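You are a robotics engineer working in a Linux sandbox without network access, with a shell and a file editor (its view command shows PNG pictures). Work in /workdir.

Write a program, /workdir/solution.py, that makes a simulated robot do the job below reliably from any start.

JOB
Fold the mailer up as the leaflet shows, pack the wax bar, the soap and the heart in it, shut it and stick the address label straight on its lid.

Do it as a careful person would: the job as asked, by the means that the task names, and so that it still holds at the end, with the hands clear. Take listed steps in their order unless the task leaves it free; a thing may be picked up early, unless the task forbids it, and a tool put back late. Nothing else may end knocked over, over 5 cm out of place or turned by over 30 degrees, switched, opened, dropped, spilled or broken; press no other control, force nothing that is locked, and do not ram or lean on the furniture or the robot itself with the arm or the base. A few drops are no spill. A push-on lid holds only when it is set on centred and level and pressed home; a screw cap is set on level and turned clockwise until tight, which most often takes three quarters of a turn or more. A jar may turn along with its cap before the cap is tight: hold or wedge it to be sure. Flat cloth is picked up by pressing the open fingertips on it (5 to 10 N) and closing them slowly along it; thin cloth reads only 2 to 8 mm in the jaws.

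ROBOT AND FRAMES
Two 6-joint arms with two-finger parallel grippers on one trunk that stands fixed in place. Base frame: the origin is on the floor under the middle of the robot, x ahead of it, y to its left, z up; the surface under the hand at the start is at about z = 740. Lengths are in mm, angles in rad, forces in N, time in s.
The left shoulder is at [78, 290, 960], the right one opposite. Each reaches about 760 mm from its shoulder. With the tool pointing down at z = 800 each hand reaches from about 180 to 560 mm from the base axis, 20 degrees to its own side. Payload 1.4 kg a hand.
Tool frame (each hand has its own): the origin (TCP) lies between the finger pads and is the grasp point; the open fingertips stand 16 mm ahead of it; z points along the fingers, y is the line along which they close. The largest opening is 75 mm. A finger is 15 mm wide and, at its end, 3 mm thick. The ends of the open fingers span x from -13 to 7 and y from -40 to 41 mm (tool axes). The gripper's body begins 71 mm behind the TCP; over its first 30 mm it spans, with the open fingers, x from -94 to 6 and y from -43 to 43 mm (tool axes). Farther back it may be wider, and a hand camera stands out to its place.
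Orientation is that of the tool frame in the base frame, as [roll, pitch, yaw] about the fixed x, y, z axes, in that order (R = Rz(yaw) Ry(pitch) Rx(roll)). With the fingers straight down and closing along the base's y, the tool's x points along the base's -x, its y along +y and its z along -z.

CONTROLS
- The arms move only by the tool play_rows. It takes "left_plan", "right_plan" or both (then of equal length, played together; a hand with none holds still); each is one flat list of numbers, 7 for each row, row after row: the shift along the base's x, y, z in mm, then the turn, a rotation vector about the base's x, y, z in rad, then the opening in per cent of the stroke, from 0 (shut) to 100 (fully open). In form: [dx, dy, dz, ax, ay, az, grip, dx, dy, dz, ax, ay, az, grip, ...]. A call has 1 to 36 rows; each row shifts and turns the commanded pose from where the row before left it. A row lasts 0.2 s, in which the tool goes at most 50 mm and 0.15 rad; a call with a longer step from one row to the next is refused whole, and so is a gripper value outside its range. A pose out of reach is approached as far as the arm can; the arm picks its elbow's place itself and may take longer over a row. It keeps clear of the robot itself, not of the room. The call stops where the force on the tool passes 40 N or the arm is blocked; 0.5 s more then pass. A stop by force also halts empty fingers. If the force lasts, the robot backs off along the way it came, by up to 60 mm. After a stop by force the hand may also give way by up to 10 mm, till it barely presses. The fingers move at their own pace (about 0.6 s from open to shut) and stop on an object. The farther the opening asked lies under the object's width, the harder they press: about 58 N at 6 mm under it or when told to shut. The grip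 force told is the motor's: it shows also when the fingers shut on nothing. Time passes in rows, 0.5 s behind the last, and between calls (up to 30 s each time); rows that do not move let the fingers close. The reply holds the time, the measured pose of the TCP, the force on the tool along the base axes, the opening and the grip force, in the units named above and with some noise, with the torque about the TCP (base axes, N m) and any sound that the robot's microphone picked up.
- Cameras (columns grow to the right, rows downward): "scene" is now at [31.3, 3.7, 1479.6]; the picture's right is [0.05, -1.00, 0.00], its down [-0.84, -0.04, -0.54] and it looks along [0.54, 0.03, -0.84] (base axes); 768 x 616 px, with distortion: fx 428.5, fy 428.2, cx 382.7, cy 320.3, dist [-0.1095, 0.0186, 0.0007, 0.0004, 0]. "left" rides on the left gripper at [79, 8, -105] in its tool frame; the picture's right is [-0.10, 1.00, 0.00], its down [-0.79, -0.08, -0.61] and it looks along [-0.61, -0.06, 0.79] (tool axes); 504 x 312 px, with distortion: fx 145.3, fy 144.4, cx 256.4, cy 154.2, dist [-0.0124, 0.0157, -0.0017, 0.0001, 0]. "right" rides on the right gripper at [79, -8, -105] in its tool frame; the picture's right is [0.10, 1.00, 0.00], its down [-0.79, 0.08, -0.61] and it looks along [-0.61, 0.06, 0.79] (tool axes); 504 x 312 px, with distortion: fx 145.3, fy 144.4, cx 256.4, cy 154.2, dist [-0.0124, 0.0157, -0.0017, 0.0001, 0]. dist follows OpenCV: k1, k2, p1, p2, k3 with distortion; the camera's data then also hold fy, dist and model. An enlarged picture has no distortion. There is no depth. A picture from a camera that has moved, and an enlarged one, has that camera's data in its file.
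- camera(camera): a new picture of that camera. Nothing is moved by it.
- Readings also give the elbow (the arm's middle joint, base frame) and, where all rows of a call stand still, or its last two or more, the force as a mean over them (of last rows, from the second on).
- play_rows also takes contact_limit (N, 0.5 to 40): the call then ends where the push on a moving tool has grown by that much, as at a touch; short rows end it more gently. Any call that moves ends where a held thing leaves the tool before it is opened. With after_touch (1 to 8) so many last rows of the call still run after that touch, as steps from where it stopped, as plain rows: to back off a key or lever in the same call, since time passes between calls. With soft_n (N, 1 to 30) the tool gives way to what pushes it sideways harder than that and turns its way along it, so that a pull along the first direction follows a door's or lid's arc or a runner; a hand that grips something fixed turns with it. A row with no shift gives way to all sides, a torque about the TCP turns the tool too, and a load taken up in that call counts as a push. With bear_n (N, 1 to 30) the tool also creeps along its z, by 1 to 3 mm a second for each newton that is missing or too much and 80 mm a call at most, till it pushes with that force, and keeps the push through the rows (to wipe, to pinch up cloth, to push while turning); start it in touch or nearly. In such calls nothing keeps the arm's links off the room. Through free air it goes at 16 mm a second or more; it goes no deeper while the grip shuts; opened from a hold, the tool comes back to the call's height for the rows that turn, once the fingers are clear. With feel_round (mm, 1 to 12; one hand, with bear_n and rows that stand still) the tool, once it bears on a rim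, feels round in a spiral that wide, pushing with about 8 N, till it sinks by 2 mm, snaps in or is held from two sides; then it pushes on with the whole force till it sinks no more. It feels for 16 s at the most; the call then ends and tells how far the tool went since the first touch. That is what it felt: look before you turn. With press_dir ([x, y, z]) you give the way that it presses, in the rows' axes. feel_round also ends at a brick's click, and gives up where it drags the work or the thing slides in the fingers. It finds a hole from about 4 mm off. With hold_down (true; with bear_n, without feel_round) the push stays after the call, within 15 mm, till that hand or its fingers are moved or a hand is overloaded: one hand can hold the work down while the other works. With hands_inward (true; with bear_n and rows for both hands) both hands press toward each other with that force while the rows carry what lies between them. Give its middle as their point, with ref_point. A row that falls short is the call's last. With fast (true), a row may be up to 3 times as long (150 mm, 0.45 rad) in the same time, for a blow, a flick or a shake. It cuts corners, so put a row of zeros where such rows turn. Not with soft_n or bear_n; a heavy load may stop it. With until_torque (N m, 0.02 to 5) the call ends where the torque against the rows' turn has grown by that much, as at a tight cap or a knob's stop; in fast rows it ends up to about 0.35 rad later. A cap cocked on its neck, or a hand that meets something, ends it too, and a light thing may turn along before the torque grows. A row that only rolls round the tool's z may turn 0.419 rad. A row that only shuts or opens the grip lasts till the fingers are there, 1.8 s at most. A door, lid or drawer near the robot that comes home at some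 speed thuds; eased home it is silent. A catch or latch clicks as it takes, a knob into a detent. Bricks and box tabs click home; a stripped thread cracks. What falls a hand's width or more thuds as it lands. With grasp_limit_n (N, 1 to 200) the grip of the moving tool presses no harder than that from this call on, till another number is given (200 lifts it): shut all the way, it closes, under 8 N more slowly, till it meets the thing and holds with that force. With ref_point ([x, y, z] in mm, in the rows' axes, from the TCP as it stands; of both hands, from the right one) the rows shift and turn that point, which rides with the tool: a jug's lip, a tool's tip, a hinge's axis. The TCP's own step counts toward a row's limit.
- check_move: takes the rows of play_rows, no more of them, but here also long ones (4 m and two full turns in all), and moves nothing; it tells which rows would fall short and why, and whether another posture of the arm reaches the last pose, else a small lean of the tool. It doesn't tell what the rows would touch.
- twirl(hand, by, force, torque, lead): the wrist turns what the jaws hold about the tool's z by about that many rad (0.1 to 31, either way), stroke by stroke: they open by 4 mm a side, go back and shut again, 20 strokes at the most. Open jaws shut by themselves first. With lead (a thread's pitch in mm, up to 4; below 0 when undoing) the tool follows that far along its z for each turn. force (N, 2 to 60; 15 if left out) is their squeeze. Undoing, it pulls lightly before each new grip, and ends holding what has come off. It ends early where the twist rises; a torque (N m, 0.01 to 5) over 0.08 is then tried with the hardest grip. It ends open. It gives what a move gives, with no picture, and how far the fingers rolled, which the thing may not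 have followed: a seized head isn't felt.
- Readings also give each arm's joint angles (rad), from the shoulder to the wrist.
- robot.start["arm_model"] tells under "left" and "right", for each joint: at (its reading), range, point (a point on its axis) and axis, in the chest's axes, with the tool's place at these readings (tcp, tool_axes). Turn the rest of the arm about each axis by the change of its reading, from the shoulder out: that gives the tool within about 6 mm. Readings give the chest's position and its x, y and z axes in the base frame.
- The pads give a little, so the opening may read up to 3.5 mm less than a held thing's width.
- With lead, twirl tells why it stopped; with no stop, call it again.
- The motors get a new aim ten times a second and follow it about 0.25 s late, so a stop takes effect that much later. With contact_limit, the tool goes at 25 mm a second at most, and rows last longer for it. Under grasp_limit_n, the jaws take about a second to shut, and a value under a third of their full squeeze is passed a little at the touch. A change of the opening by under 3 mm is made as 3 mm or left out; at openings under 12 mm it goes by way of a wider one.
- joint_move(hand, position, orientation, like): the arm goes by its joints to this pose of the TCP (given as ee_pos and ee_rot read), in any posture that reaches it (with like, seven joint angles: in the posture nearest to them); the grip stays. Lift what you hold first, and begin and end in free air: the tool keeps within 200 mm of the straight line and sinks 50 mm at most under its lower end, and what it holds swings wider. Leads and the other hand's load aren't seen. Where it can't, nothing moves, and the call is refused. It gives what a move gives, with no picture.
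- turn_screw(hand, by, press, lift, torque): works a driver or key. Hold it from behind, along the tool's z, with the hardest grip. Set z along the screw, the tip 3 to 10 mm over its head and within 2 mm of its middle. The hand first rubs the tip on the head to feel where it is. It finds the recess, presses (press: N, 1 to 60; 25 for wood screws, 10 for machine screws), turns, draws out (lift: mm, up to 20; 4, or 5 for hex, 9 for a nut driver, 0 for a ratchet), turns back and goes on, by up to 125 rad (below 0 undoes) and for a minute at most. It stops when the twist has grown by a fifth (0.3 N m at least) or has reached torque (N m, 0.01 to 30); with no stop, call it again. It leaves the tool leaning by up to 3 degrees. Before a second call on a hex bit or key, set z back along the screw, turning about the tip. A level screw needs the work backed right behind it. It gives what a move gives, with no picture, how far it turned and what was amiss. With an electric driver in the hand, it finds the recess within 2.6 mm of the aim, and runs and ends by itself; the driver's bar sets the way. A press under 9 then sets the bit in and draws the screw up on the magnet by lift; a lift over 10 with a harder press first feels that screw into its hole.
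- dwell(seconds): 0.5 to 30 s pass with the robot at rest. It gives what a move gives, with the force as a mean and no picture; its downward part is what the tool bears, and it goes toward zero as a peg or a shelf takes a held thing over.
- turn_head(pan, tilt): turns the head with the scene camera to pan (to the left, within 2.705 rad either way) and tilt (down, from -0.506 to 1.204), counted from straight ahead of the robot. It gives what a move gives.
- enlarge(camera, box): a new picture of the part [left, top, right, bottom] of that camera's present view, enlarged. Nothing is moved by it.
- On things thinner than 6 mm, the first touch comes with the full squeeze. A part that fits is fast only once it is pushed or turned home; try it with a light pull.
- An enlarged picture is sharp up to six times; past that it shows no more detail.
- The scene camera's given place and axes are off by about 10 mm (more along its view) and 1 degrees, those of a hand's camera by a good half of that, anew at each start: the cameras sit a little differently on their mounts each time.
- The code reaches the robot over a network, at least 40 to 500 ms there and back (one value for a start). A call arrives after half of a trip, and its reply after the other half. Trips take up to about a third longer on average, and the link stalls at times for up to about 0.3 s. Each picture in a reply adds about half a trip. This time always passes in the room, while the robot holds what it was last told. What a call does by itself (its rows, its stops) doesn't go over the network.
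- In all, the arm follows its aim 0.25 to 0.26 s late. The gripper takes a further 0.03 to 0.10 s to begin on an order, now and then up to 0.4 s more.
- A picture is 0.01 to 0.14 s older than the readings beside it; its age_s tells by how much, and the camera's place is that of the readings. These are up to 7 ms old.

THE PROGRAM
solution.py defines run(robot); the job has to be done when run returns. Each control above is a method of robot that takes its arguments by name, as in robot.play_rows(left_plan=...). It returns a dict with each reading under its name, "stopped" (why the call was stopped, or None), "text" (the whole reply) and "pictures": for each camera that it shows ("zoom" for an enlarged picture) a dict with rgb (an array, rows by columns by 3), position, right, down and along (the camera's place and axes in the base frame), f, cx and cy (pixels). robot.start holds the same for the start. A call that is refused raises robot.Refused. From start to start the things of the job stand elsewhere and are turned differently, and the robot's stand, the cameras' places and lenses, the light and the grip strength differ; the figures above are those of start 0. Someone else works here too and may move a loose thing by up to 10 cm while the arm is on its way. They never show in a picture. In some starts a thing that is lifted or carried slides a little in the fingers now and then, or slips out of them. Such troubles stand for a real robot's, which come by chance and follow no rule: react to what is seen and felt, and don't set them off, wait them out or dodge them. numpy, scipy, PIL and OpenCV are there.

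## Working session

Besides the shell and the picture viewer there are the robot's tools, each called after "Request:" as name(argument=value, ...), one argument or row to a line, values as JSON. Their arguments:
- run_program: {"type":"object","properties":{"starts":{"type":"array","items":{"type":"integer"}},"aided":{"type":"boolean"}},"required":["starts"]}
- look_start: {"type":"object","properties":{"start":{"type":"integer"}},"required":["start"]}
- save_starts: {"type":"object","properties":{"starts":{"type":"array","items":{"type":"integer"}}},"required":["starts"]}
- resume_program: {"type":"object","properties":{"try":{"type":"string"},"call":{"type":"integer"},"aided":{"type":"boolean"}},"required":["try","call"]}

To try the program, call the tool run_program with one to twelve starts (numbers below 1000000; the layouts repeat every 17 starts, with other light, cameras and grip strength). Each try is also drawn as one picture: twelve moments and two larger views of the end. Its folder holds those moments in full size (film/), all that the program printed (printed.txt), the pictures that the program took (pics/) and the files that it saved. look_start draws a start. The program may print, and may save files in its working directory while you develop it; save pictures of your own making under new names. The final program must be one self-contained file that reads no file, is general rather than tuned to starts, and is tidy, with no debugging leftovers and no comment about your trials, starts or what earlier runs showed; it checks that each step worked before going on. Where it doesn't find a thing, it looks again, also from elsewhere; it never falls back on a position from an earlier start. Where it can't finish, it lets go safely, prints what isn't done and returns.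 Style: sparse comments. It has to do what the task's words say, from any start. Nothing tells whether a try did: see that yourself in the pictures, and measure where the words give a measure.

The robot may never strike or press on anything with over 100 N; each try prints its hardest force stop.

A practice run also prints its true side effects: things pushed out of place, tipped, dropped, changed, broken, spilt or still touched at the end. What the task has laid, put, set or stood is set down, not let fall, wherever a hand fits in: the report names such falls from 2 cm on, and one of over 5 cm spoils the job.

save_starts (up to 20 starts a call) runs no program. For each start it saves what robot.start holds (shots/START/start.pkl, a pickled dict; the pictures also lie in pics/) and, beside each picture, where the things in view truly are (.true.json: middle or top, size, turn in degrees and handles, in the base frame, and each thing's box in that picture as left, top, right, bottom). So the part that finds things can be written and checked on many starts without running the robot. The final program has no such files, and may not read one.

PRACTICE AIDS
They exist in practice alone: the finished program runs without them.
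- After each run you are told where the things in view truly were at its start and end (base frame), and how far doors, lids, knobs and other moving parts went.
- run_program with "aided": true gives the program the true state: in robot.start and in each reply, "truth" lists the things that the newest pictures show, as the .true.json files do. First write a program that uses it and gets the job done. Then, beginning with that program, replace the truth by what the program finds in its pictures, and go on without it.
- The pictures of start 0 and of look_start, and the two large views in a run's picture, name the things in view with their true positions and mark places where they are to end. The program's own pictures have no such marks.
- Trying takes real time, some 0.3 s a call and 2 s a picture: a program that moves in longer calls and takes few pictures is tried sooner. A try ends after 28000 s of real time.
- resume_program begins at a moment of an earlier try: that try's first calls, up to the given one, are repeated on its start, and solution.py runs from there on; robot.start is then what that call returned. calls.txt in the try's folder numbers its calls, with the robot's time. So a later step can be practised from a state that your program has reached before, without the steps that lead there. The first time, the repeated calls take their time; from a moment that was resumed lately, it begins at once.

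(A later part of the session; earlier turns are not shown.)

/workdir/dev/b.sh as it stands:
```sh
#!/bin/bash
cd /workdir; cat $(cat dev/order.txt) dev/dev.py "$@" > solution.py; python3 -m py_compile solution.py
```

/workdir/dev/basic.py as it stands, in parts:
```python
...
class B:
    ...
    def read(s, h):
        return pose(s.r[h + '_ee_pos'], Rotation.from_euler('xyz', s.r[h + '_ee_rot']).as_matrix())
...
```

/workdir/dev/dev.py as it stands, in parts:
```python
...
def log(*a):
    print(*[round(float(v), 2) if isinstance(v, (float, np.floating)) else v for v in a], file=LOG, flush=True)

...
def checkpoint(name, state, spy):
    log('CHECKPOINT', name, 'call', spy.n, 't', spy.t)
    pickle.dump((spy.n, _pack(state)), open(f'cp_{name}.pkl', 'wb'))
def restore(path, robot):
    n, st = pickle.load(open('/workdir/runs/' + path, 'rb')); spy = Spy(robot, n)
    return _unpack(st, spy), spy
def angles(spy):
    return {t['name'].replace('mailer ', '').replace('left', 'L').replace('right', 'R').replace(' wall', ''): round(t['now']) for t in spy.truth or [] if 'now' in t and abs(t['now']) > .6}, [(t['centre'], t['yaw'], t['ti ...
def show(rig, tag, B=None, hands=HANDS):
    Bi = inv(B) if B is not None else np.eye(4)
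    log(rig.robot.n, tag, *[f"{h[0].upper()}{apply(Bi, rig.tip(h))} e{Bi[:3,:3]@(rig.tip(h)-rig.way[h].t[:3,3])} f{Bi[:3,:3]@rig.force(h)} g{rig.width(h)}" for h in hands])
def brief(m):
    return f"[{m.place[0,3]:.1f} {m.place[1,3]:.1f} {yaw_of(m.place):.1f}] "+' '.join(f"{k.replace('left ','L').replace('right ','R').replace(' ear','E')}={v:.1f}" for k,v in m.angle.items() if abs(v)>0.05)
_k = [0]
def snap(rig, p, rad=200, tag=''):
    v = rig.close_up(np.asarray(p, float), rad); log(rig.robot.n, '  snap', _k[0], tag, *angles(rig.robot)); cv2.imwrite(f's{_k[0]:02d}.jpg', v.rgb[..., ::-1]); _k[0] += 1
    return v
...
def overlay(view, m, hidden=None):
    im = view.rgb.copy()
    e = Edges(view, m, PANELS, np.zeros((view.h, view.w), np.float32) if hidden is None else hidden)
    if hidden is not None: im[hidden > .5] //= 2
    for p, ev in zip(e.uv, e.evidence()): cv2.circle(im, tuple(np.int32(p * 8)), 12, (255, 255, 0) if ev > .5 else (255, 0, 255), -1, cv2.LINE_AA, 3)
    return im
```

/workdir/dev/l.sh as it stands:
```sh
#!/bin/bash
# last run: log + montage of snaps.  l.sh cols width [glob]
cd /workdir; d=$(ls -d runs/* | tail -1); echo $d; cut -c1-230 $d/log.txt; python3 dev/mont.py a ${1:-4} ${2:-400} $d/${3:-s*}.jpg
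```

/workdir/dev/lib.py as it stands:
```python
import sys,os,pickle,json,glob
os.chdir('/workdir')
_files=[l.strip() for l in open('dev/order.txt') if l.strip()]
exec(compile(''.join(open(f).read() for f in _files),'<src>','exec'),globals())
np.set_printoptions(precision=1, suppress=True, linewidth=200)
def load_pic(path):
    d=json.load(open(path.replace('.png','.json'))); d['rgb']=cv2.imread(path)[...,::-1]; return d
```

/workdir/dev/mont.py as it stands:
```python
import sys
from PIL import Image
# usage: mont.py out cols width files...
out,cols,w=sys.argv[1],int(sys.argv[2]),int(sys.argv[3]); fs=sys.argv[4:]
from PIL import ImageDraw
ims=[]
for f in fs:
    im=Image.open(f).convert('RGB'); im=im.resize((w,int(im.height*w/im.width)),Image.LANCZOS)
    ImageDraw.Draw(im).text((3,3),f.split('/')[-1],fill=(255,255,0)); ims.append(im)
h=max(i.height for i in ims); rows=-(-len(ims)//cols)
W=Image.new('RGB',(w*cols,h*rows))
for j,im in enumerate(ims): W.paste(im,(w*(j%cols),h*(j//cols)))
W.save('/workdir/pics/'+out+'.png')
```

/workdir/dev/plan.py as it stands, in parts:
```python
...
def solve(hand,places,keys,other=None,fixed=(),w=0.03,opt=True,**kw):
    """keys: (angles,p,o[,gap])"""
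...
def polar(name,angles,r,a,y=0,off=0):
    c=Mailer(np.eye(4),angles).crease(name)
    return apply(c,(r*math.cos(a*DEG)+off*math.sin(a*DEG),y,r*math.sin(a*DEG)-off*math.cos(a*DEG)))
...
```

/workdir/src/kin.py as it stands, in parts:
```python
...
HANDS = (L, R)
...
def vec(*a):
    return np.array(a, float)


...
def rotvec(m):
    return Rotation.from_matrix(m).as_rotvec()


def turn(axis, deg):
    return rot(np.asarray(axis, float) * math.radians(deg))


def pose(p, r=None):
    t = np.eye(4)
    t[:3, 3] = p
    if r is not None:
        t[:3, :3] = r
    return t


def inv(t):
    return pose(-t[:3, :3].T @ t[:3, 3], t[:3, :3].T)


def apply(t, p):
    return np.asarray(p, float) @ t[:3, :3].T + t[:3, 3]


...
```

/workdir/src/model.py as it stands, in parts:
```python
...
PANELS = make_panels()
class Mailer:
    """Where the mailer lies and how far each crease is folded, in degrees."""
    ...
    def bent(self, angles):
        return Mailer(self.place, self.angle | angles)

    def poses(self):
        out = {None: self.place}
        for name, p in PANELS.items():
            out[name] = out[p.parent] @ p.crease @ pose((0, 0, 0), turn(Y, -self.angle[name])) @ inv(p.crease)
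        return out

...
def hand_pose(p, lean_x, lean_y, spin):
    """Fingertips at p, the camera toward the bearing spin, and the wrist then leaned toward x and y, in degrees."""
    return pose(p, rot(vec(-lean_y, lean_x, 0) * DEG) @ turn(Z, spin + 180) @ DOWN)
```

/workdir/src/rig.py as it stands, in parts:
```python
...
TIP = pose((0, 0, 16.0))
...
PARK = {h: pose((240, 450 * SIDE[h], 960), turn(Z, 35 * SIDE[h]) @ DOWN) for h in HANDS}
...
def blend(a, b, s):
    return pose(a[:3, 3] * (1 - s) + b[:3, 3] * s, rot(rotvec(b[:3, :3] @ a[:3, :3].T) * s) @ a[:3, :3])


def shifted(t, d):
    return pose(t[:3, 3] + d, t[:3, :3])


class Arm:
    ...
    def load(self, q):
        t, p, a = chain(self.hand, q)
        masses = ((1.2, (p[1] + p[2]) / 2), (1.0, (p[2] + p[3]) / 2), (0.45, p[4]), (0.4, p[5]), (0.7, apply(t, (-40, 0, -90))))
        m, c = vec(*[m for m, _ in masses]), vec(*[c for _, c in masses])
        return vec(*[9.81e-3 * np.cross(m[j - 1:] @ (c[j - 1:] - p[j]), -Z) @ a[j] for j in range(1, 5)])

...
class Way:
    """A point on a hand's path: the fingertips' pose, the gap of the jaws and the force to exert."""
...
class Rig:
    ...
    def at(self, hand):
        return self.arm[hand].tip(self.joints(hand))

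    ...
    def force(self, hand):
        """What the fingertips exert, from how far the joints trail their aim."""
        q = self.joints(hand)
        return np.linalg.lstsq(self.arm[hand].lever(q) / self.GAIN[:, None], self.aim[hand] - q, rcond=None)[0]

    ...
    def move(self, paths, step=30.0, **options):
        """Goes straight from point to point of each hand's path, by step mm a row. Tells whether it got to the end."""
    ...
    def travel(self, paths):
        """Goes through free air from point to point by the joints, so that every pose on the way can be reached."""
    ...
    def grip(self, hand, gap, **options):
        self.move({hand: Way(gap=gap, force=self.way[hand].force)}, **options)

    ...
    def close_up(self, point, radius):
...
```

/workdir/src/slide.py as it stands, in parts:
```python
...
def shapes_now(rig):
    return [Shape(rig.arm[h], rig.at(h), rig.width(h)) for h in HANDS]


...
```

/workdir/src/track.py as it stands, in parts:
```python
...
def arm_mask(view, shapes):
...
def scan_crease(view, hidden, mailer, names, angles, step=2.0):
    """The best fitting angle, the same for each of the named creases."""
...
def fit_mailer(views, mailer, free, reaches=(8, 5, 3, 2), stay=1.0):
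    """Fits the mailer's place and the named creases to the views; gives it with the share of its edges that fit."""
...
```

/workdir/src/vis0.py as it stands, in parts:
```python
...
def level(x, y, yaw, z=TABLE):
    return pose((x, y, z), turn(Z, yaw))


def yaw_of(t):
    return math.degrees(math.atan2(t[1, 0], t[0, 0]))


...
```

```bash
cd /workdir; cat > dev/p3.py <<'E'
exec(open('/workdir/dev/plan.py').read())
A=[level(385,40,-3),level(385,60,3),level(430,50,0)]
base={'back':79}
sw=[base|{'front':a} for a in (60,90,115,140)]
for hp,o0 in (((-115,10,2.7),(-15,0,150)),((-80,10,2.7),(-15,0,150))):
  print('hold',hp)
  o=solve(L,A,[(base,vec(*hp),o0)],sweep=sw)[0]
  H=(L,hand_pose(hp,*o))
  for x in (35,60):
    solve(R,A,[(base,vec(x,-124,0),(0,20,180)),(base,vec(x,-124,0),(-15,15,180)),(base|{'front':4},vec(x,-123,6),(0,-20,180)),(base|{'front':9},vec(x,-123,10),(0,-56,180))]
      +[(base|{'front':a},polar('front',base,48,a,x,3),(0,-t,180)) for a,t in ((40,50),(90,40),(140,15))],H,opt=False)
E
time python3 dev/p3.py
```

```text
hold (-115, 10, 2.7)
room card table trunk feeder other leaflet
[-115   10    3] (-28, 5, 153) [51  0 34  0 99 81 99] q [ 57  23 137  -2 109  23]
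room card table trunk feeder other leaflet
[  35 -124    0] (0, 20, 180) [-27   4  34  99  99 -26  99] q [ 34  66  56  70 106  39]
[  35 -124    0] (-15, 15, 180) [ 50   6  33  99  99 -37  99] q [ 37  50  86  42 111  39]
[  35 -123    6] (0, -20, 180) [ 61   6  40  99  69 -19  99] q [21 46 95 31 72 25]
[  35 -123   10] (0, -56, 180) [ 42   7   5  99 -19  13  99] q [  9  51 107   5  35  21]
[ 35 -98  30] (0, -50, 180) [54 -4 34 99 18 -7 99] q [ 14  46 106   9  42  26]
[ 35 -62  49] (0, -40, 180) [ 70   4  68  99  75 -17  99] q [22 43 99 19 54 31]
[ 35 -24  35] (0, -15, 180) [  9   7  71  99  99 -25  99] q [33 54 72 46 78 37]
room card table trunk feeder other leaflet
[  60 -124    0] (0, 20, 180) [-48   3  34  99  99 -25  99] q [ 33  74  41  77 106  37]
[  60 -124    0] (-15, 15, 180) [ 30   5  33  99  99 -33  99] q [ 35  54  79  45 111  37]
[  60 -123    6] (0, -20, 180) [ 37   6  40  99  68 -18  99] q [20 50 87 35 71 24]
[  60 -123   10] (0, -56, 180) [ 42   6   5  99 -19  15  99] q [ 8 54 99 10 35 20]
[ 60 -98  30] (0, -50, 180) [54 -4 34 99 17  3 99] q [13 49 98 14 42 24]
[ 60 -62  49] (0, -40, 180) [ 46   4  68  99  75 -15  99] q [20 47 90 24 53 29]
[ 60 -24  35] (0, -15, 180) [-23   7  71  99  99 -22  99] q [32 59 61 51 78 36]
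hold (-80, 10, 2.7)
room card table trunk feeder other leaflet
[-80  10   3] (-20, 5, 159) [68  0 39  0 99 81 99] q [ 48  28 126   8 100  22]
room card table trunk feeder other leaflet
[  35 -124    0] (0, 20, 180) [-27   4  34  99  99 -29  99] q [ 34  66  56  70 106  39]
[  35 -124    0] (-15, 15, 180) [ 50   6  33  99  99 -30  99] q [ 37  50  86  42 111  39]
[  35 -123    6] (0, -20, 180) [ 61   6  40  99  69 -12  99] q [21 46 95 31 72 25]
[  35 -123   10] (0, -56, 180) [ 42   7   5  99 -19  30  99] q [  9  51 107   5  35  21]
[ 35 -98  30] (0, -50, 180) [54 -4 34 99 18 10 99] q [ 14  46 106   9  42  26]
[ 35 -62  49] (0, -40, 180) [ 70   4  68  99  75 -17  99] q [22 43 99 19 54 31]
[ 35 -24  35] (0, -15, 180) [  9   7  71  99  99 -25  99] q [33 54 72 46 78 37]
room card table trunk feeder other leaflet
[  60 -124    0] (0, 20, 180) [-48   3  34  99  99 -31  99] q [ 33  74  41  77 106  37]
[  60 -124    0] (-15, 15, 180) [ 30   5  33  99  99 -32  99] q [ 35  54  79  45 111  37]
[  60 -123    6] (0, -20, 180) [ 37   6  40  99  68 -19  99] q [20 50 87 35 71 24]
[  60 -123   10] (0, -56, 180) [ 42   6   5  99 -19  27  99] q [ 8 54 99 10 35 20]
[ 60 -98  30] (0, -50, 180) [54 -4 34 99 17  1 99] q [13 49 98 14 42 24]
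[ 60 -62  49] (0, -40, 180) [ 46   4  68  99  75 -25  99] q [20 47 90 24 53 29]
[ 60 -24  35] (0, -15, 180) [-23   7  71  99  99 -23  99] q [32 59 61 51 78 36]
real	0m7.918s
user	0m12.175s
sys	0m2.132s
```

```bash
cd /workdir; cat > dev/p4.py <<'E'
exec(open('/workdir/dev/plan.py').read())
M=[level(430,30,-48),level(440,40,-42),level(450,30,-45)]
base={'back':79}
print('pinch')
for pl in ([level(390,-10,0),level(430,-10,0)],M):
  for lx in (-15,-30):
    solve(L,pl,[(base,polar('back',base,218,79,35,0),(lx,11,180),40)],opt=False,near=40)
sw=[base|{'front':a} for a in (60,90,115,140)]
for hp,o0 in (((-135,15,2.7),(-25,0,180)),((-115,20,2.7),(-25,0,180))):
  print('hold',hp,[apply(m,hp) for m in M])
  o=solve(L,M,[(base,vec(*hp),o0)],sweep=sw)[0]
  H=(L,hand_pose(hp,*o))
  for x,sp in ((35,0),(35,180)):
    solve(R,M,[(base,vec(x,-124,0),(0,20,sp)),(base|{'front':4},vec(x,-123,6),(0,-20,sp)),(base|{'front':9},vec(x,-123,10),(0,-56,sp))]
      +[(base|{'front':a},polar('front',base,48,a,x,3),(0,-t,sp)) for a,t in ((40,60),(90,45),(140,15))],H,opt=False)
E
time python3 dev/p4.py
```

```text
pinch
room card table trunk feeder other leaflet
[-35 101 215] (-15, 11, 180) [39 14 99 99 99 81 99] q [31  9 97 55 88 31]
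room card table trunk feeder other leaflet
[-35 101 215] (-30, 11, 180) [72 14 99 90 99 81 99] q [ 36  -2 113  38  98  33]
room card table trunk feeder other leaflet
[-35 101 215] (-15, 11, 180) [-29  14  99  99  99  81  99] q [ 19  49  36  87  73 -28]
room card table trunk feeder other leaflet
[-35 101 215] (-30, 11, 180) [37 14 99 99 99 81 99] q [ 15  29  72  58  65 -28]
hold (-135, 15, 2.7) [array([350.8, 140.4, 742.7]), array([349.7, 141.5, 742.7]), array([365.1, 136.1, 742.7])]
room card table trunk feeder other leaflet
[-135   15    3] (-25, 0, 180) [51  4 37 58 99 81 99] q [ 26  23 136  -3  81 -20]
room card table trunk feeder other leaflet
[  35 -124    0] (0, 20, 0) [ 16   3  34  99  99 -23  99] q [ 43  56  77  67  90 -89]
[  35 -123    6] (0, -20, 0) [20  5 40 72 61 18 99] q [ 43  27 132   1  90 -89]
[  35 -123   10] (0, -56, 0) [ -6   6   5 -39  19  40  99] q [ 44  47 159 -83  91 -89]
[ 35 -98  30] (0, -60, 0) [ -3  -1  19 -27  34  24  99] q [ 44  44 156 -81  91 -89]
[ 35 -62  49] (0, -45, 0) [24  5 60 50 72 -3 99] q [ 43  27 140 -33  91 -89]
[ 35 -24  35] (0, -15, 0) [ 24   6  71  99  99 -33  99] q [ 43  41  96  28  90 -89]
room card table trunk feeder other leaflet
[  35 -124    0] (0, 20, 180) [ 11   4  34  99  99 -28  99] q [31 58 74 68 94 80]
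[  35 -123    6] (0, -20, 180) [58  6 40 73 60 34 99] q [ 27  29 129   3  85  76]
[  35 -123   10] (0, -56, 180) [ 6  7  5  8 -5 91 99] q [ 22  45 156 -76  73  78]
[ 35 -98  30] (0, -60, 180) [ 6 -1 19 20  7 83 99] q [ 23  43 153 -76  74  80]
[ 35 -62  49] (0, -45, 180) [50  5 60 85 58 39 99] q [ 27  28 137 -30  79  79]
[ 35 -24  35] (0, -15, 180) [ 52   7  71  99  99 -23  99] q [31 42 93 30 87 80]
hold (-115, 20, 2.7) [array([367.9, 128.8, 742.7]), array([367.9, 131.8, 742.7]), array([382.8, 125.5, 742.7])]
room card table trunk feeder other leaflet
[-115   20    3] (-25, -1, 180) [59  0 37 74 99 81 99] q [ 27  26 132  -2  82 -19]
room card table trunk feeder other leaflet
[  35 -124    0] (0, 20, 0) [ 16   3  34  99  99 -19  99] q [ 43  56  77  67  90 -89]
[  35 -123    6] (0, -20, 0) [20  5 40 72 61 17 99] q [ 43  27 132   1  90 -89]
[  35 -123   10] (0, -56, 0) [ -6   6   5 -39  19  40  99] q [ 44  47 159 -83  91 -89]
[ 35 -98  30] (0, -60, 0) [ -3  -1  19 -27  34  24  99] q [ 44  44 156 -81  91 -89]
[ 35 -62  49] (0, -45, 0) [24  5 60 50 72 -3 99] q [ 43  27 140 -33  91 -89]
[ 35 -24  35] (0, -15, 0) [ 24   6  71  99  99 -29  99] q [ 43  41  96  28  90 -89]
room card table trunk feeder other leaflet
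[  35 -124    0] (0, 20, 180) [ 11   4  34  99  99 -33  99] q [31 58 74 68 94 80]
[  35 -123    6] (0, -20, 180) [58  6 40 73 60 31 99] q [ 27  29 129   3  85  76]
[  35 -123   10] (0, -56, 180) [ 6  7  5  8 -5 80 99] q [ 22  45 156 -76  73  78]
[ 35 -98  30] (0, -60, 180) [ 6 -1 19 20  7 72 99] q [ 23  43 153 -76  74  80]
[ 35 -62  49] (0, -45, 180) [50  5 60 85 58 36 99] q [ 27  28 137 -30  79  79]
[ 35 -24  35] (0, -15, 180) [ 52   7  71  99  99 -21  99] q [31 42 93 30 87 80]
real	0m7.489s
user	0m10.188s
sys	0m1.648s
```

```bash
cd /workdir; cat > dev/p4.py <<'E'
exec(open('/workdir/dev/plan.py').read())
base={'back':79}
sw=[base|{'front':a} for a in (60,90,115,140)]
for F in ([level(410,60,-20)],[level(430,50,-35)],[level(470,20,-90)]):
  print('==',brief(Mailer(F[0])) if 0 else F[0][:2,3],yaw_of(F[0]))
  solve(L,F,[(base,polar('back',base,218,79,-35,0),(-25,11,180),40),({'back':59},polar('back',base,218,59,-35,0),(-25,31,180),40)],opt=False,near=40)
  hp=(-50,10,2.7)
  o=solve(L,F,[(base,vec(*hp),(-25,0,180))],sweep=sw)[0]
  H=(L,hand_pose(hp,*o))
  for x,sp in ((45,180),(45,0)):
    solve(R,F,[(base|{'front':16},vec(x,-104,4),(0,-55,sp))]
      +[(base|{'front':a},polar('front',base,48,a,x,3),(lx,-t,sp)) for a,t,lx in ((45,58,0),(90,48,10),(140,25,20))],H,opt=False)
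E
time python3 dev/p4.py | grep -v ^room
```

```text
== [410.  60.] -20.0
[ 35 101 215] (-25, 11, 180) [48 14 99 99 99 81 99] q [16 24 80 52 77 -2]
[ 35 171 188] (-25, 31, 180) [37 15 99 99 99 81 99] q [ -1  35  72  58  52 -17]
[-50  10   3] (-25, 2, 179) [70  0 37 56 99 81 99] q [ 35  29 126   0  94  14]
[  45 -104    4] (0, -55, 180) [64 -5  0 99  6 64 99] q [ 15  47 124 -31  47  50]
[ 45 -95  33] (0, -58, 180) [61 -1 25 99 12 55 99] q [ 15  43 125 -31  46  53]
[ 45 -62  49] (10, -48, 180) [65  3 41 99 54 31 99] q [ 19  44 105   2  48  50]
[ 45 -24  35] (20, -25, 180) [ 31   3  36  99  99 -17  99] q [26 65 57 53 58 47]
[  45 -104    4] (0, -55, 0) [-19  -5   0  62  24  64  99] q [  25   44  142  -51   54 -120]
[ 45 -95  33] (0, -58, 0) [-15  -1  25  61  32  52  99] q [  25   39  143  -51   53 -118]
[ 45 -62  49] (10, -48, 0) [-19   5  54  99  75  19  99] q [  28   32  126  -13   52 -120]
[ 45 -24  35] (20, -25, 0) [-27   7  61  99  99 -22  99] q [  33   47   86   38   59 -125]
== [430.  50.] -35.0
[ 35 101 215] (-25, 11, 180) [24 14 99 99 99 81 99] q [ 17  40  53  65  72 -15]
[ 35 171 188] (-25, 31, 180) [-35  15  99  99  99  81  74] q [  4  68  14  92  50 -29]
[-50  10   3] (-25, 2, 179) [82  0 37 96 99 81 99] q [ 31  32 119   3  86  -4]
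[  45 -104    4] (0, -55, 180) [48 -5  0 89  2 64 99] q [ 17  45 137 -52  60  66]
[ 45 -95  33] (0, -58, 180) [48 -1 25 90 10 55 99] q [ 17  41 138 -52  59  68]
[ 45 -62  49] (10, -48, 180) [75  3 41 99 44 31 99] q [ 19  38 120 -17  56  66]
[ 45 -24  35] (20, -25, 180) [ 72   3  36  99  99 -17  99] q [23 55 77 35 60 61]
[  45 -104    4] (0, -55, 0) [10 -5  0 21 28 64 99] q [  32   45  149  -67   71 -104]
[ 45 -95  33] (0, -58, 0) [12 -1 25 21 38 52 99] q [  32   40  150  -66   71 -102]
[ 45 -62  49] (10, -48, 0) [10  5 54 95 75 19 99] q [  31   30  134  -28   64 -103]
[ 45 -24  35] (20, -25, 0) [  1   7  61  99  99 -24  99] q [  32   42   95   26   62 -109]
== [470.  20.] -90.0
[ 35 101 215] (-25, 11, 180) [-140   14   99   99   99   81   99] q [ 27  67  14  97  62 -63]
[ 35 171 188] (-25, 31, 180) [-265   15   99   99   99   81  -44] q [ 23  75  14 113  55 -74]
[-50  10   3] (-25, 2, 179) [68  0 37 99 99 81 99] q [ 24  54  77  40  66 -64]
[  45 -104    4] (0, -55, 180) [-36  -5   0 -24  99  64  99] q [ 56  42 144 -45 133 130]
[ 45 -95  33] (0, -58, 180) [-31  -1  25 -18  99  55  99] q [ 55  37 145 -45 134 127]
[ 45 -62  49] (10, -48, 180) [-25   3  41  37  85  31  99] q [ 43  30 142 -37 113 124]
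[ 45 -24  35] (20, -25, 180) [-19   3  36  99  83  -9  99] q [ 29  34 123  -9  85 120]
[  45 -104    4] (0, -55, 0) [ 55  -5   0 -15  99  50  99] q [ 64  46 123 -22 138 -41]
[ 45 -95  33] (0, -58, 0) [52 -1 25 -8 99 38 99] q [ 63  42 124 -23 140 -43]
[ 45 -62  49] (10, -48, 0) [71  5 54 49 99 12 99] q [ 54  34 125 -20 121 -47]
[ 45 -24  35] (20, -25, 0) [ 97   7  61  99  97 -24  99] q [ 40  35 111   2  91 -50]
real	0m3.968s
user	0m5.357s
sys	0m0.829s
```

```bash
cd /workdir; cat > src/bench.py <<'E'


def sweep(name, angle, r, along=0.0, off=3.0, angles=None):
    """The point r out from a crease and off behind its panel's middle, at that angle, in the mailer's coordinates."""
    crease = Mailer(np.eye(4), angles).crease(name)
    return apply(crease, turn(Y, -angle) @ vec(r, along, -off))


def facing(name, angle, angles=None):
    """The way in which a panel at that angle folds on, in the mailer's coordinates."""
    return Mailer(np.eye(4), angles).crease(name)[:3, :3] @ turn(Y, -angle) @ Z


class Bench:
    """The mailer as last seen, and the hands' ways told in its coordinates."""

    def __init__(self, rig, mailer, edge):
        self.rig, self.mailer, self.edge = rig, mailer, edge

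    def way(self, p, lean, force=(0, 0, 0), gap=0.0, side=1, off=(0, 0, 0)):
        """With side -1 the mailer's left and right are swapped."""
        flip, place = vec(side, 1, 1), self.mailer.place
        t = hand_pose(flip * p, side * lean[0], lean[1], 90 + side * (lean[2] - 90))
        return Way(place @ t @ pose(-vec(*off)), gap, place[:3, :3] @ (flip * force))

    def press(self, hand, p, lean, force, side=1):
        """Holds the mailer down at p with the shut fingers."""
        down = self.way(p, lean, side=side)
        self.rig.travel({hand: [Way(backed(down.t, 130, 40), 0), backed(down.t, 90)]})
        self.rig.move({hand: backed(down.t, 20)})
        self.rig.move({hand: [down, self.way(p, lean, (0, 0, -force), side=side)]}, 8)

    def leave(self, hand, back=90, up=40, gap=None):
        rig = self.rig
        here = rig.at(hand)
        rig.way[hand] = Way(here, rig.way[hand].gap, rig.force(hand))
        rig.move({hand: [here, Way(gap=gap), backed(here, 12), backed(here, back), backed(here, back, up)]}, 25)

    def look(self, *creases, radius=260):
        """Finds the mailer's place and the angles of the given creases, each within its range, anew."""
        rig = self.rig
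        view = rig.close_up(apply(self.mailer.place, (0, 30, 60)), radius)
        hidden = arm_mask(view, shapes_now(rig))
        mailer = fit_mailer([(view, hidden)], self.mailer, [], (14, 8))[0]
        for name, low, high in creases:
            mailer = scan_crease(view, hidden, mailer, [name], (low, high), 3.0)
        self.mailer, share = fit_mailer([(view, hidden)], mailer, [c[0] for c in creases])
        log('look', brief(self.mailer), *angles(rig.robot)); keep(overlay(view, self.mailer, hidden))
        return self.mailer.angle

    def carry(self, hands, place, lift=1.0, tilt=np.eye(4)):
        """Takes the mailer, held in the hand, to another place."""
        rig, start = self.rig, self.mailer.place
        held = inv(start) @ rig.way[hands].t
        rig.move({hands: [shifted(blend(start, place, s) @ held, lift * Z) for s in np.linspace(0, 1, 7)] + [place @ tilt @ held]}, 12)
        self.mailer = Mailer(place, self.mailer.angle)
        return place @ held


def backed(t, back, up=0.0):
    return shifted(t @ pose((0, 0, -back)), up * Z)


def about(crease, angle):
    return crease @ pose((0, 0, 0), turn(Y, -angle)) @ inv(crease)
E
echo src/bench.py >> dev/order.txt
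cat >> dev/dev.py <<'E'
def keep(im):
    cv2.imwrite(f's{_k[0]:02d}.jpg', im[..., ::-1]); _k[0] += 1
def S(b, tag, p=(0, 20, 50), rad=230):
    show(b.rig, tag, b.mailer.place); snap(b.rig, apply(b.mailer.place, p), rad)
E
cat > dev/e15.py <<'E'
def run(robot):
    (rig,m,edge),robot=restore('035_start4/cp_B2.pkl',robot)
    b=Bench(rig,m.bent({'back':78}),edge)
    b.leave(R); rig.travel({R:PARK[R],L:PARK[L]})
    a=b.look(('back',40,100),('lid',-10,20),('tuck',-10,20))
    p=apply(Mailer(np.eye(4),a).poses()['tuck'],(-30,275,1.35)); lean=(-25,90-a['back']-a['lid']-a['tuck'],180)
    w=b.way(p,lean,gap=50)
    rig.travel({L:[Way(backed(w.t,50),50)]}); rig.move({L:w},15); rig.grip(L,0,grasp_limit_n=15); S(b,'pinched',(0,80,150))
    home=b.carry(L,level(415,55,-25),tilt=about(PANELS['back'].crease,-25)); S(b,'tilted')
    o=(0,-55,180)
    rig.travel({R:[b.way((50,-170,90),o),b.way((50,-150,12),o)]}); rig.move({R:[b.way((50,-135,6),o),b.way((50,-100,5),o)]},12); S(b,'under')
    rig.move({L:home},10); rig.grip(L,40); b.leave(L,50,10); S(b,'down')
    b.press(L,(-50,8,2),(-32,0,180),22); S(b,'held')
    def F(a,lx,t,f=0): return b.way(sweep('front',a,46,55),(lx,-t,180),f*facing('front',a))
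    rig.move({R:[F(20,0,58,2),F(45,0,58,2)]},8); S(b,45)
    rig.move({R:[F(68,5,54,2),F(90,10,48,2),F(115,18,40,2)]},10); S(b,115)
    rig.move({R:[F(130,22,33,2),F(138,22,30,12)]},10); robot.dwell(seconds=4); S(b,138)
    rig.move({R:[F(130,22,33),F(115,18,40),F(90,10,48),F(60,5,54),b.way((55,-150,80),(0,-45,180))]},14); S(b,'rest')
    b.leave(L); rig.travel({R:PARK[R],L:PARK[L]})
    b.look(('back',40,100),('front',40,100),('lid',-10,20),('tuck',-10,20))
    checkpoint('F',[b],robot)
E
dev/b.sh dev/e15.py
```

```text
(no output)
```

Request:
resume_program(
  try="runs/035_start4",
  call=81,
  aided=true,
)

```text
start 4: the program ran to its end; ended at 202 s after 32 calls; force stops 0; side effects: none; picture: runs/036_start4/film.png
truly, at the start (base frame, mm): mailer middle [386.0, -65.0, 741.0], turned -15.0 degrees; wax bar middle [228.0, 450.0, 748.0], turned -87.0 degrees; mailer inside top [387.0, -61.0, 743.0], turned -15.0 degrees; soap middle [506.0, 306.0, 748.0], turned 0.0 degrees; heart middle [272.0, 283.0, 748.0], turned 176.0 degrees; address label middle [385.0, -379.0, 815.0], turned -63.0 degrees; mailer front wall middle [364.0, -153.0, 741.0], turned to 0.0 degrees (shut 90.0, open 0.0); mailer left lid wing middle [325.0, 137.0, 741.0], turned to 0.0 degrees (shut 90.0, open 0.0); mailer left front ear middle [247.0, -121.0, 741.0], turned to -0.0 degrees (shut 90.0, open 0.0); mailer left outer wall middle [261.0, -33.0, 741.0], turned to -0.0 degrees (shut 90.0, open 0.0); mailer tuck flap middle [453.0, 191.0, 741.0], turned to -0.0 degrees (shut 90.0, open 0.0); mailer left wall top middle [227.0, -24.0, 741.0], turned to 0.0 degrees (shut 90.0, open 0.0); mailer lid middle [431.0, 109.0, 741.0], turned to -0.0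 degrees (shut 90.0, open 0.0); mailer back wall middle [409.0, 23.0, 741.0], turned to -0.0 degrees (shut 90.0, open 0.0); mailer left inner wall middle [194.0, -15.0, 741.0], turned to 0.0 degrees (shut 90.0, open 0.0); mailer left back ear middle [291.0, 52.0, 741.0], turned to 0.0 degrees (shut 90.0, open 0.0)
truly, at the end (base frame, mm): mailer middle [413.0, 206.0, 742.0], turned -23.0 degrees; wax bar middle [228.0, 450.0, 748.0], turned -87.0 degrees; mailer inside top [414.0, 209.0, 743.0], turned -23.0 degrees; soap middle [506.0, 306.0, 748.0], turned 0.0 degrees; heart middle [272.0, 351.0, 748.0], turned 160.0 degrees; address label middle [385.0, -379.0, 815.0], turned -63.0 degrees; mailer left lid wing middle [351.0, 345.0, 854.0], turned to -0.3 degrees (shut 90.0, open 0.0); mailer left back ear middle [328.0, 318.0, 769.0], turned to -1.5 degrees (shut 90.0, open 0.0); mailer left inner wall middle [229.0, 283.0, 742.0], turned to -0.0 degrees (shut 90.0, open 0.0); label feeder middle [422.0, -361.0, 777.0], turned -63.0 degrees; mailer left wall top middle [260.0, 269.0, 742.0], turned to -0.0 degrees (shut 90.0, open 0.0); mailer left outer wall middle [293.0, 256.0, 742.0], turned to 0.0 degrees (shut 90.0, open 0.0); mailer tuck flap middle [465.0, 332.0, 932.0], turned to 0.4 degrees (shut 90.0, open 0.0); mailer lid middle [453.0, 302.0, 853.0], turned to -0.0 degrees (shut 90.0, open 0.0); mailer left front ear middle [269.0, 177.0, 761.0], turned to 0.9 degrees (shut 90.0, open 0.0); mailer back wall middle [440.0, 271.0, 771.0], turned to 67.7 degrees (shut 90.0, open 0.0)
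truly, parts that move: mailer front wall turns from 90 (shut) to 0 (open) degrees: 0 at the start, 0 to 74.7 on the way, 41.1 at the end; mailer left lid wing turns from 90 (shut) to 0 (open) degrees: 0 at the start, -0.3 to 0 on the way, -0.3 at the end; mailer left front ear turns from 90 (shut) to 0 (open) degrees: -0 at the start, -0 to 1.1 on the way, 0.9 at the end; mailer left outer wall turns from 90 (shut) to 0 (open) degrees: -0 at the start, -0 to 0.8 on the way, 0 at the end; mailer tuck flap turns from 90 (shut) to 0 (open) degrees: -0 at the start, -0.1 to 1.2 on the way, 0.4 at the end; mailer left wall top turns from 90 (shut) to 0 (open) degrees: 0 at the start, 0 to 0 on the way, -0 at the end; mailer lid turns from 90 (shut) to 0 (open) degrees: -0 at the start, -2.6 to 1.2 on the way, -0 at the end; mailer back wall turns from 90 (shut) to 0 (open) degrees: -0 at the start, -0 to 139.8 on the way, 67.7 at the end
```

```bash
cd /workdir; dev/l.sh 4 400
```

```text
runs/036_start4
look [386.2 -6.4 -1.3] back=78.4 lid=-0.3 tuck=-0.3 {'L back ear': -1} [([385.0, -32.0, 741.0], -1.0, 0)]
87 pinched L[-30.6 104.8 210.1] e[-0.6  1.4 -2.6] f[-0.4  0.6  1. ] g2.4 R[-136.3 -445.8  222.3] e[-0.2  0.9  2.3] f[-0.  -0.2 -1.6] g0.0
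88   snap 1  {'tuck flap': 1, 'back': 77, 'L back ear': -1, 'R back ear': -1} [([383.0, -34.0, 742.0], -2.0, 0)]
89 tilted L[-31.8 189.  172.5] e[-1.8  0.4 -1.6] f[0.4 0.  0.2] g2.4 R[  54.2 -530.8  222.4] e[-0.5  0.7  2.4] f[ 0.  -0.2 -1.7] g0.0
90   snap 2  {'back': 65, 'L back ear': -1, 'R back ear': -1, 'L outer': 1} [([409.0, 33.0, 756.0], -26.0, 13)]
92 under L[-31.9 189.1 172.7] e[-1.9  0.5 -1.4] f[ 0.4 -0.   0.1] g2.4 R[ 50.1 -98.6   5.7] e[0.1 1.4 0.7] f[ 0.1 -0.6  0.2] g0.0
93   snap 3  {} [([409.0, 34.0, 755.0], -26.0, 12)]
96 down L[-52.3 116.1 264.2] e[-0.7  0.9 -1.7] f[-0.2  0.1  0.5] g40.4 R[ 50.2 -98.5   5.8] e[0.2 1.5 0.8] f[ 0.1 -0.7  0.3] g0.0
97   snap 4  {'back': 76} [([412.0, 35.0, 751.0], -25.0, 9)]
   TEXT 100 left hand out of reach, approached as far as the arm can: row 11 (row 11: the arm would meet the robot's body; short by 14.0 mm and 0.052 rad)
100 held L[-58.3   8.4   0.9] e[0. 0. 0.] f[0. 0. 0.] g0.0 R[  54.9 -100.7    1.6] e[ 4.9 -0.7 -3.4] f[-0.9 -1.1  1.7] g0.0
101   snap 5  {'front': 17, 'L outer': 1, 'L back ear': -1, 'back': 75, 'L front ear': 1} [([419.0, 33.0, 741.0], -25.0, 0)]
102 45 L[-58.1   8.6   0.9] e[0.1 0.2 0. ] f[ 0.  -0.1  0. ] g0.0 R[  54.5 -100.4   17.9] e[ -0.5  -6.7 -13.9] f[-0.2  1.2  4.3] g0.0
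103   snap 6  {'front': 26, 'L outer': 1, 'L back ear': -1, 'back': 75, 'L front ear': 1} [([420.0, 34.0, 741.0], -25.0, 0)]
104 115 L[-57.2  13.4   0.7] e[ 1.1  5.  -0.2] f[-0.6 -1.2  0.5] g0.0 R[ 60.  -55.   32.8] e[  5.  -12.7 -11.5] f[-1.3  5.  -0.1] g0.0
105   snap 7  {'front': 60, 'L back ear': -1, 'L front ear': 1, 'back': 74} [([425.0, 44.0, 741.0], -18.0, 0)]
107 138 L[-58.2  15.4   1. ] e[0.1 7.  0.1] f[ 0.1 -1.8 -0.6] g0.0 R[ 63.2 -28.2   9.8] e[  8.2  -1.4 -24.6] f[-0.7  4.1 -2.3] g0.0
108   snap 8  {'front': 75, 'L front ear': 1, 'L back ear': -1, 'back': 74} [([428.0, 52.0, 741.0], -15.0, 0)]
109 rest L[-58.1  15.2   1. ] e[0.1 6.8 0.1] f[ 0.1 -1.7 -0.5] g0.0 R[  54.7 -150.2   78.5] e[-0.3 -0.2 -1.5] f[ 0.2 -0.6  0.4] g0.0
110   snap 9  {'L back ear': -1, 'back': 74, 'L front ear': 1, 'front': 41} [([428.0, 52.0, 741.0], -15.0, 0)]
   TEXT 111 left hand out of reach, approached as far as the arm can: row 3 (row 3: the arm would meet the robot's body; short by 10.0 mm and 0.0 rad)
look [426.2 66.4 -25.3] front=79.0 back=40.0 lid=-10.0 tuck=-10.0 {'L back ear': -2, 'L front ear': 1, 'back': 68} [([413.0, 206.0, 742.0], -23.0, 0)]
CHECKPOINT F call 113 t 202.1
```

View /workdir/pics/a.png

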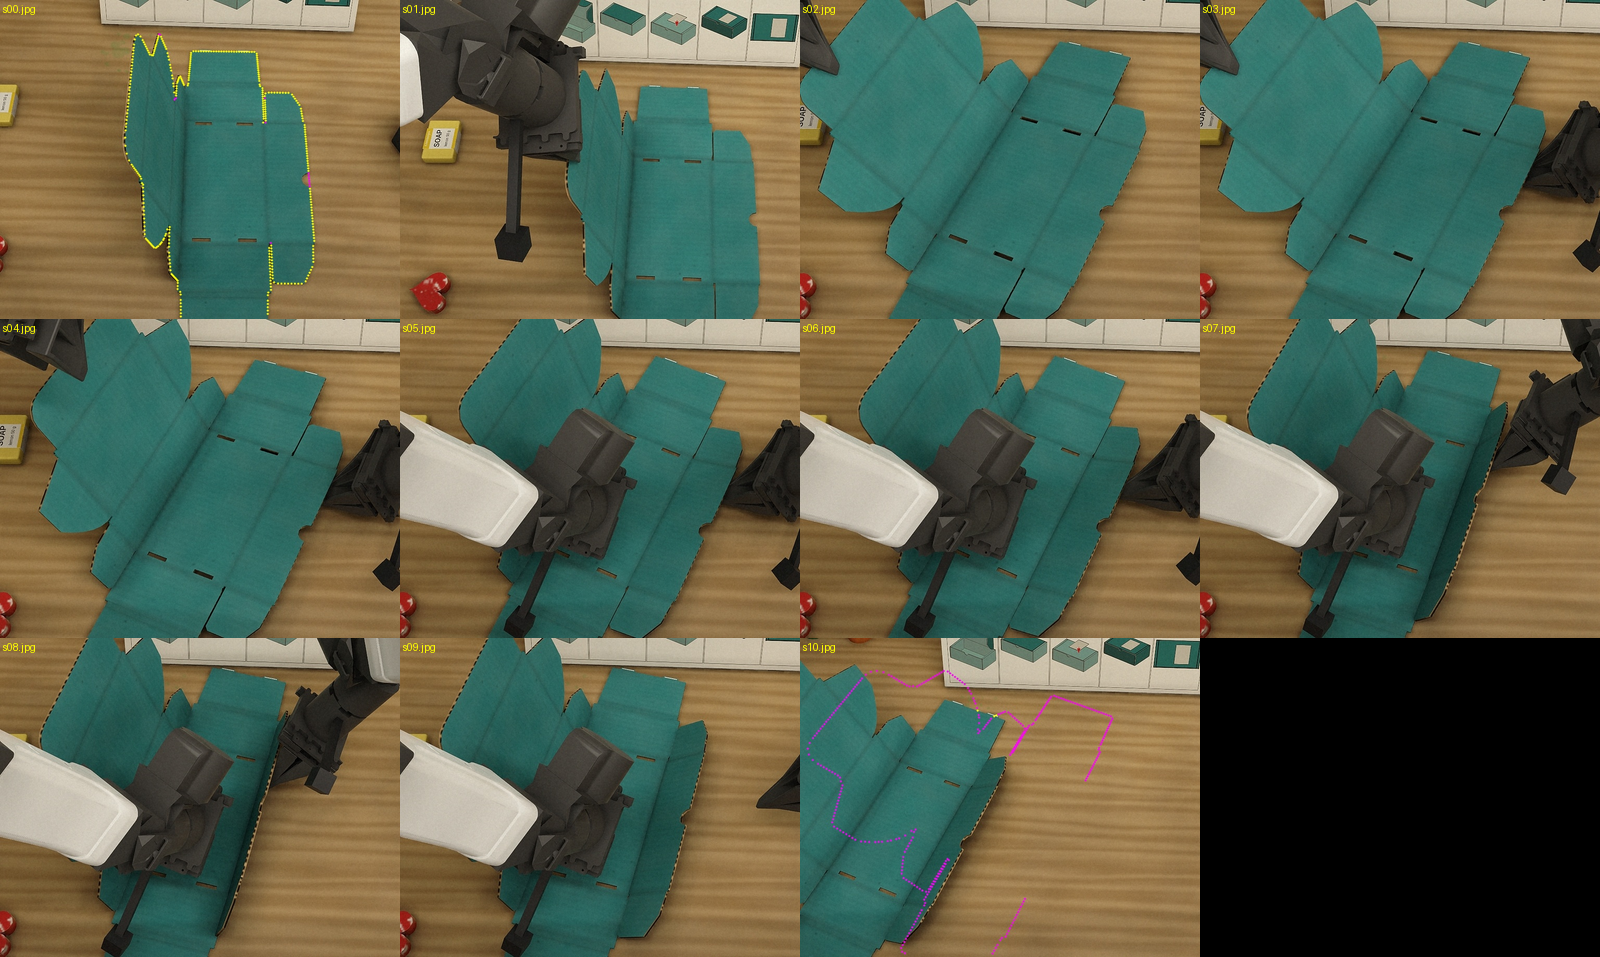

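```bash
cd /workdir; head -8 runs/021_start4/log.txt | cut -c1-200; head -8 runs/021_start8/log.txt | cut -c1-200; cat > dev/t5.py <<'E'
exec(open('/workdir/dev/lib.py').read())
for r in ('021_start4','021_start8'):
    n,st=pickle.load(open(f'runs/{r}/cp_A.pkl','rb'))
    rig=st[0][2]
    for h in HANDS: print(r,h,rig['arm'][h][2]['x'])
    print(rig['scene_fix'][:3,3],np.degrees(rotvec(rig['scene_fix'][:3,:3])))
E
python3 dev/t5.py
cat > dev/e16.py <<'E'
def run(robot):
    (rig,m,edge),robot=restore('035_start4/cp_B2.pkl',robot)
    b=Bench(rig,m.bent({'back':78}),edge)
    b.leave(R); rig.travel({R:PARK[R],L:PARK[L]})
    out=[]; rs=np.random.RandomState(0)
    def row(a,c): return [*map(float,c[:3,3]-a[:3,3]),*map(float,rotvec(c[:3,:3]@a[:3,:3].T)),0.0]
    for i in range(150):
        y=rs.uniform(-50,420); z=rs.uniform(690,900)
        az=math.degrees(math.atan2(300-y,-250))
        o=(rs.uniform(-55,10),rs.uniform(-30,40),az+rs.uniform(-100,100))
        t0=hand_pose((420,y,z),*o)@inv(TIP); t1=shifted(t0,(-300,0,0)); tm=hand_pose((400,300,950),-20,0,180)@inv(TIP)
        s=rig.sent[L]
        try: r=robot.check_move(left_plan=row(s,tm)+row(tm,t0)+row(t0,t1))
        except robot.Refused as e: log('ref',str(e)[:100]); continue
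        out.append((t0,r['text']))
        if i<3: log(r['text'][:700])
    pickle.dump(out,open('probe.pkl','wb'))
E
dev/b.sh dev/e16.py
```

```text
187.0 0.94 252 0.2 [388.0 -40.0 -15.0] 
left [0.7 1.2 0.9 0.6 2.  2.5 0.8 1.5 1. ]
right [1.4 1.  0.7 0.9 1.1 1.7 0.9 0.7 1.2]
plan [388.0 -40.0 -15.0]  -> [390.0 -10.0 0.0]  [-30. 210.] [  30. -105.]
46 stroke L[341.2 207.9 744.3] e[ 3.6 -1.3  1.6] f[-2.1  0.6 -5.1] g0.0 R[ 419.4 -103.8  744. ] e[-13.1  -6.7   1.3] f[ 2.8  3.6 -7. ] g0.0
[386.8 -6.0 -1.4] 
50   snap 0  {} [([385.0, -31.0, 742.0], -1.0, 0)]
CHECKPOINT A call 50 t 88.2
187.0 0.95 268 0.22 [424.0 88.0 168.0] 
left [1.2 0.6 1.  0.9 0.6 0.8 1.  0.6 1.4]
right [1.2 1.2 0.8 0.7 0.6 1.6 0.6 0.8]
plan [424.0 88.0 168.0]  -> [452.4 40.1 99.2]  [150.  30.] [-90. 150.]
44 stroke L[459.7 164.9 744.9] e[-10.4   1.7   2.2] f[ 3.5 -1.6 -6.8] g0.0 R[277.5 -16.6 743.2] e[3.2 3.6 0.5] f[-1.   2.  -4.1] g0.0
plan [457.9 72.9 131.9]  -> [427.7 52.1 131.9]  [105. -75.] [-105.  165.]
49 stroke L[400.5 171.8 743.7] e[-0.   0.5  1. ] f[-1.8 -1.5 -4.4] g0.0 R[ 364.  -143.7  744. ] e[1.9 1.5 1.3] f[-1.9 -1.1 -4.4] g0.0
plan [424.6 49.5 131.9]  -> [426.2 -13.4 47.5]  [135.  75.] [-120.  -15.]
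021_start4 left [ 0.3 -0.1  0.4  1.9  0.7 -1.6 12.6 24.6 -2.4  0.1 -1.1 -0.3 -5.7 -9.7  2.5 -0.5 -0.2 -0.3  0.1 -0.   0.4  0.6]
021_start4 right [-0.3 -0.1  1.2  2.6 -0.5 -2.9 13.6 28.5 -2.9  0.2 -1.4 -0.3  0.2  2.8 -3.3  0.1  0.1 -0.5  0.1 -0.1  0.4  0.8]
[-20.3  -6.8  18.4] [-0.6  1.3  0.5]
021_start8 left [  0.7  -0.7   0.4   0.1   1.   -1.7   4.8 -17.7  -1.8  -0.2  -0.7  -0.7  -0.9  -0.3   9.    0.2   0.1  -0.5   0.1   0.    0.5   0.4]
021_start8 right [ -0.5   0.3   1.1   0.7  -0.4   1.3  -2.4 -17.7  -2.2  -0.2  -1.9  -0.5   3.1  -0.9   9.3  -0.1   0.6   0.1   0.1  -0.1   0.4   0.9]
[11.8  7.3  8.9] [ 0.5 -0.8  1.3]
```

Request:
resume_program(
  try="runs/035_start4",
  call=81,
  aided=true,
)

```text
start 4: the program ran to its end; ended at 172 s after 152 calls; force stops 0; side effects: none; picture: runs/037_start4/film.png
truly, at the start (base frame, mm): mailer middle [386.0, -65.0, 741.0], turned -15.0 degrees; wax bar middle [228.0, 450.0, 748.0], turned -87.0 degrees; mailer inside top [387.0, -61.0, 743.0], turned -15.0 degrees; soap middle [506.0, 306.0, 748.0], turned 0.0 degrees; heart middle [272.0, 283.0, 748.0], turned 176.0 degrees; address label middle [385.0, -379.0, 815.0], turned -63.0 degrees; mailer front wall middle [364.0, -153.0, 741.0], turned to 0.0 degrees (shut 90.0, open 0.0); mailer left lid wing middle [325.0, 137.0, 741.0], turned to 0.0 degrees (shut 90.0, open 0.0); mailer left front ear middle [247.0, -121.0, 741.0], turned to -0.0 degrees (shut 90.0, open 0.0); mailer left outer wall middle [261.0, -33.0, 741.0], turned to -0.0 degrees (shut 90.0, open 0.0); mailer tuck flap middle [453.0, 191.0, 741.0], turned to -0.0 degrees (shut 90.0, open 0.0); mailer left wall top middle [227.0, -24.0, 741.0], turned to 0.0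 degrees (shut 90.0, open 0.0); mailer lid middle [431.0, 109.0, 741.0], turned to -0.0 degrees (shut 90.0, open 0.0); mailer back wall middle [409.0, 23.0, 741.0], turned to -0.0 degrees (shut 90.0, open 0.0); mailer left inner wall middle [194.0, -15.0, 741.0], turned to 0.0 degrees (shut 90.0, open 0.0); mailer left back ear middle [291.0, 52.0, 741.0], turned to 0.0 degrees (shut 90.0, open 0.0)
truly, at the end (base frame, mm): mailer middle [385.0, -32.0, 741.0], turned -1.0 degrees; wax bar middle [228.0, 450.0, 748.0], turned -87.0 degrees; mailer inside top [385.0, -28.0, 743.0], turned -1.0 degrees; soap middle [506.0, 306.0, 748.0], turned 0.0 degrees; heart middle [272.0, 283.0, 748.0], turned 176.0 degrees; address label middle [385.0, -379.0, 815.0], turned -63.0 degrees; label feeder middle [422.0, -361.0, 777.0], turned -63.0 degrees; mailer tuck flap middle [386.0, 71.0, 943.0], turned to -0.1 degrees (shut 90.0, open 0.0); mailer left lid wing middle [275.0, 54.0, 860.0], turned to 0.0 degrees (shut 90.0, open 0.0); mailer lid middle [386.0, 52.0, 859.0], turned to -0.6 degrees (shut 90.0, open 0.0); mailer left front ear middle [262.0, -119.0, 742.0], turned to 0.0 degrees (shut 90.0, open 0.0); mailer left back ear middle [264.0, 36.0, 771.0], turned to -1.0 degrees (shut 90.0, open 0.0); mailer front wall middle [383.0, -122.0, 742.0], turned to 0.0 degrees (shut 90.0, open 0.0)
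truly, parts that move: mailer front wall turns from 90 (shut) to 0 (open) degrees: 0 at the start, 0 to 0 on the way, 0 at the end; mailer left lid wing turns from 90 (shut) to 0 (open) degrees: 0 at the start, 0 to 0 on the way, 0 at the end; mailer left front ear turns from 90 (shut) to 0 (open) degrees: -0 at the start, -0 to -0 on the way, 0 at the end; mailer left outer wall turns from 90 (shut) to 0 (open) degrees: -0 at the start, -0 to -0 on the way, -0 at the end; mailer tuck flap turns from 90 (shut) to 0 (open) degrees: -0 at the start, -0.1 to -0 on the way, -0.1 at the end; mailer left wall top turns from 90 (shut) to 0 (open) degrees: 0 at the start, 0 to 0 on the way, 0 at the end; mailer lid turns from 90 (shut) to 0 (open) degrees: -0 at the start, -0.6 to -0 on the way, -0.6 at the end; mailer back wall turns from 90 (shut) to 0 (open) degrees: -0 at the start, -0 to 78.3 on the way, 78.2 at the end
```

```bash
cd /workdir; cat runs/037_start4/log.txt | cut -c1-500 | head -20; python3 - <<'E'
import pickle,re,collections
o=pickle.load(open('/workdir/runs/037_start4/probe.pkl','rb'))
print(len(o)); print(collections.Counter(re.sub(r'[-\d.]+','#',t)[:170] for _,t in o).most_common(8))
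E
```

```text
left hand would fall short: row 3 (row 3: the arm would meet the robot's body; short by 121.0 mm and 0.0 rad; no clear posture reaches the last pose from here)
left hand would fall short: row 3 (row 3: the arm would meet the robot's body; short by 118.0 mm and 0.0 rad; no clear posture reaches the last pose from here)
left hand would fall short: row 3 (row 3: joint 6 at its end (1 is at the shoulder); short by 115.0 mm and 0.0 rad; no clear posture reaches the last pose from here)
150
[("left hand would fall short: row # (row #: the arm would meet the robot's body; short by # mm and # rad; no clear posture reaches the last pose from here)", 122), ('left hand would fall short: row # (row #: joint # at its end (# is at the shoulder); short by # mm and # rad; no clear posture reaches the last pose from here)', 8), ('every row is in reach', 8), ("left hand would fall short: row # (row #: the arm would meet the robot's body; short by # mm and # rad; no clear posture reaches the last pose from here; it does with the", 8), ('left hand would fall short: row # (row #: joint # at its end (# is at the shoulder); short by # mm and # rad; no clear posture reaches the last pose from here; it does wi', 2), ('left hand would fall short: row #, # (row #: joint # at its end (# is at the shoulder); short by # mm and # rad; no clear posture reaches the last pose from here)', 1), ('left hand would fall short: row # (row #: joint # at its end (# is at the shoulder); short by # mm and # rad; another posture of the arm reaches the last pose)', 1)]
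```

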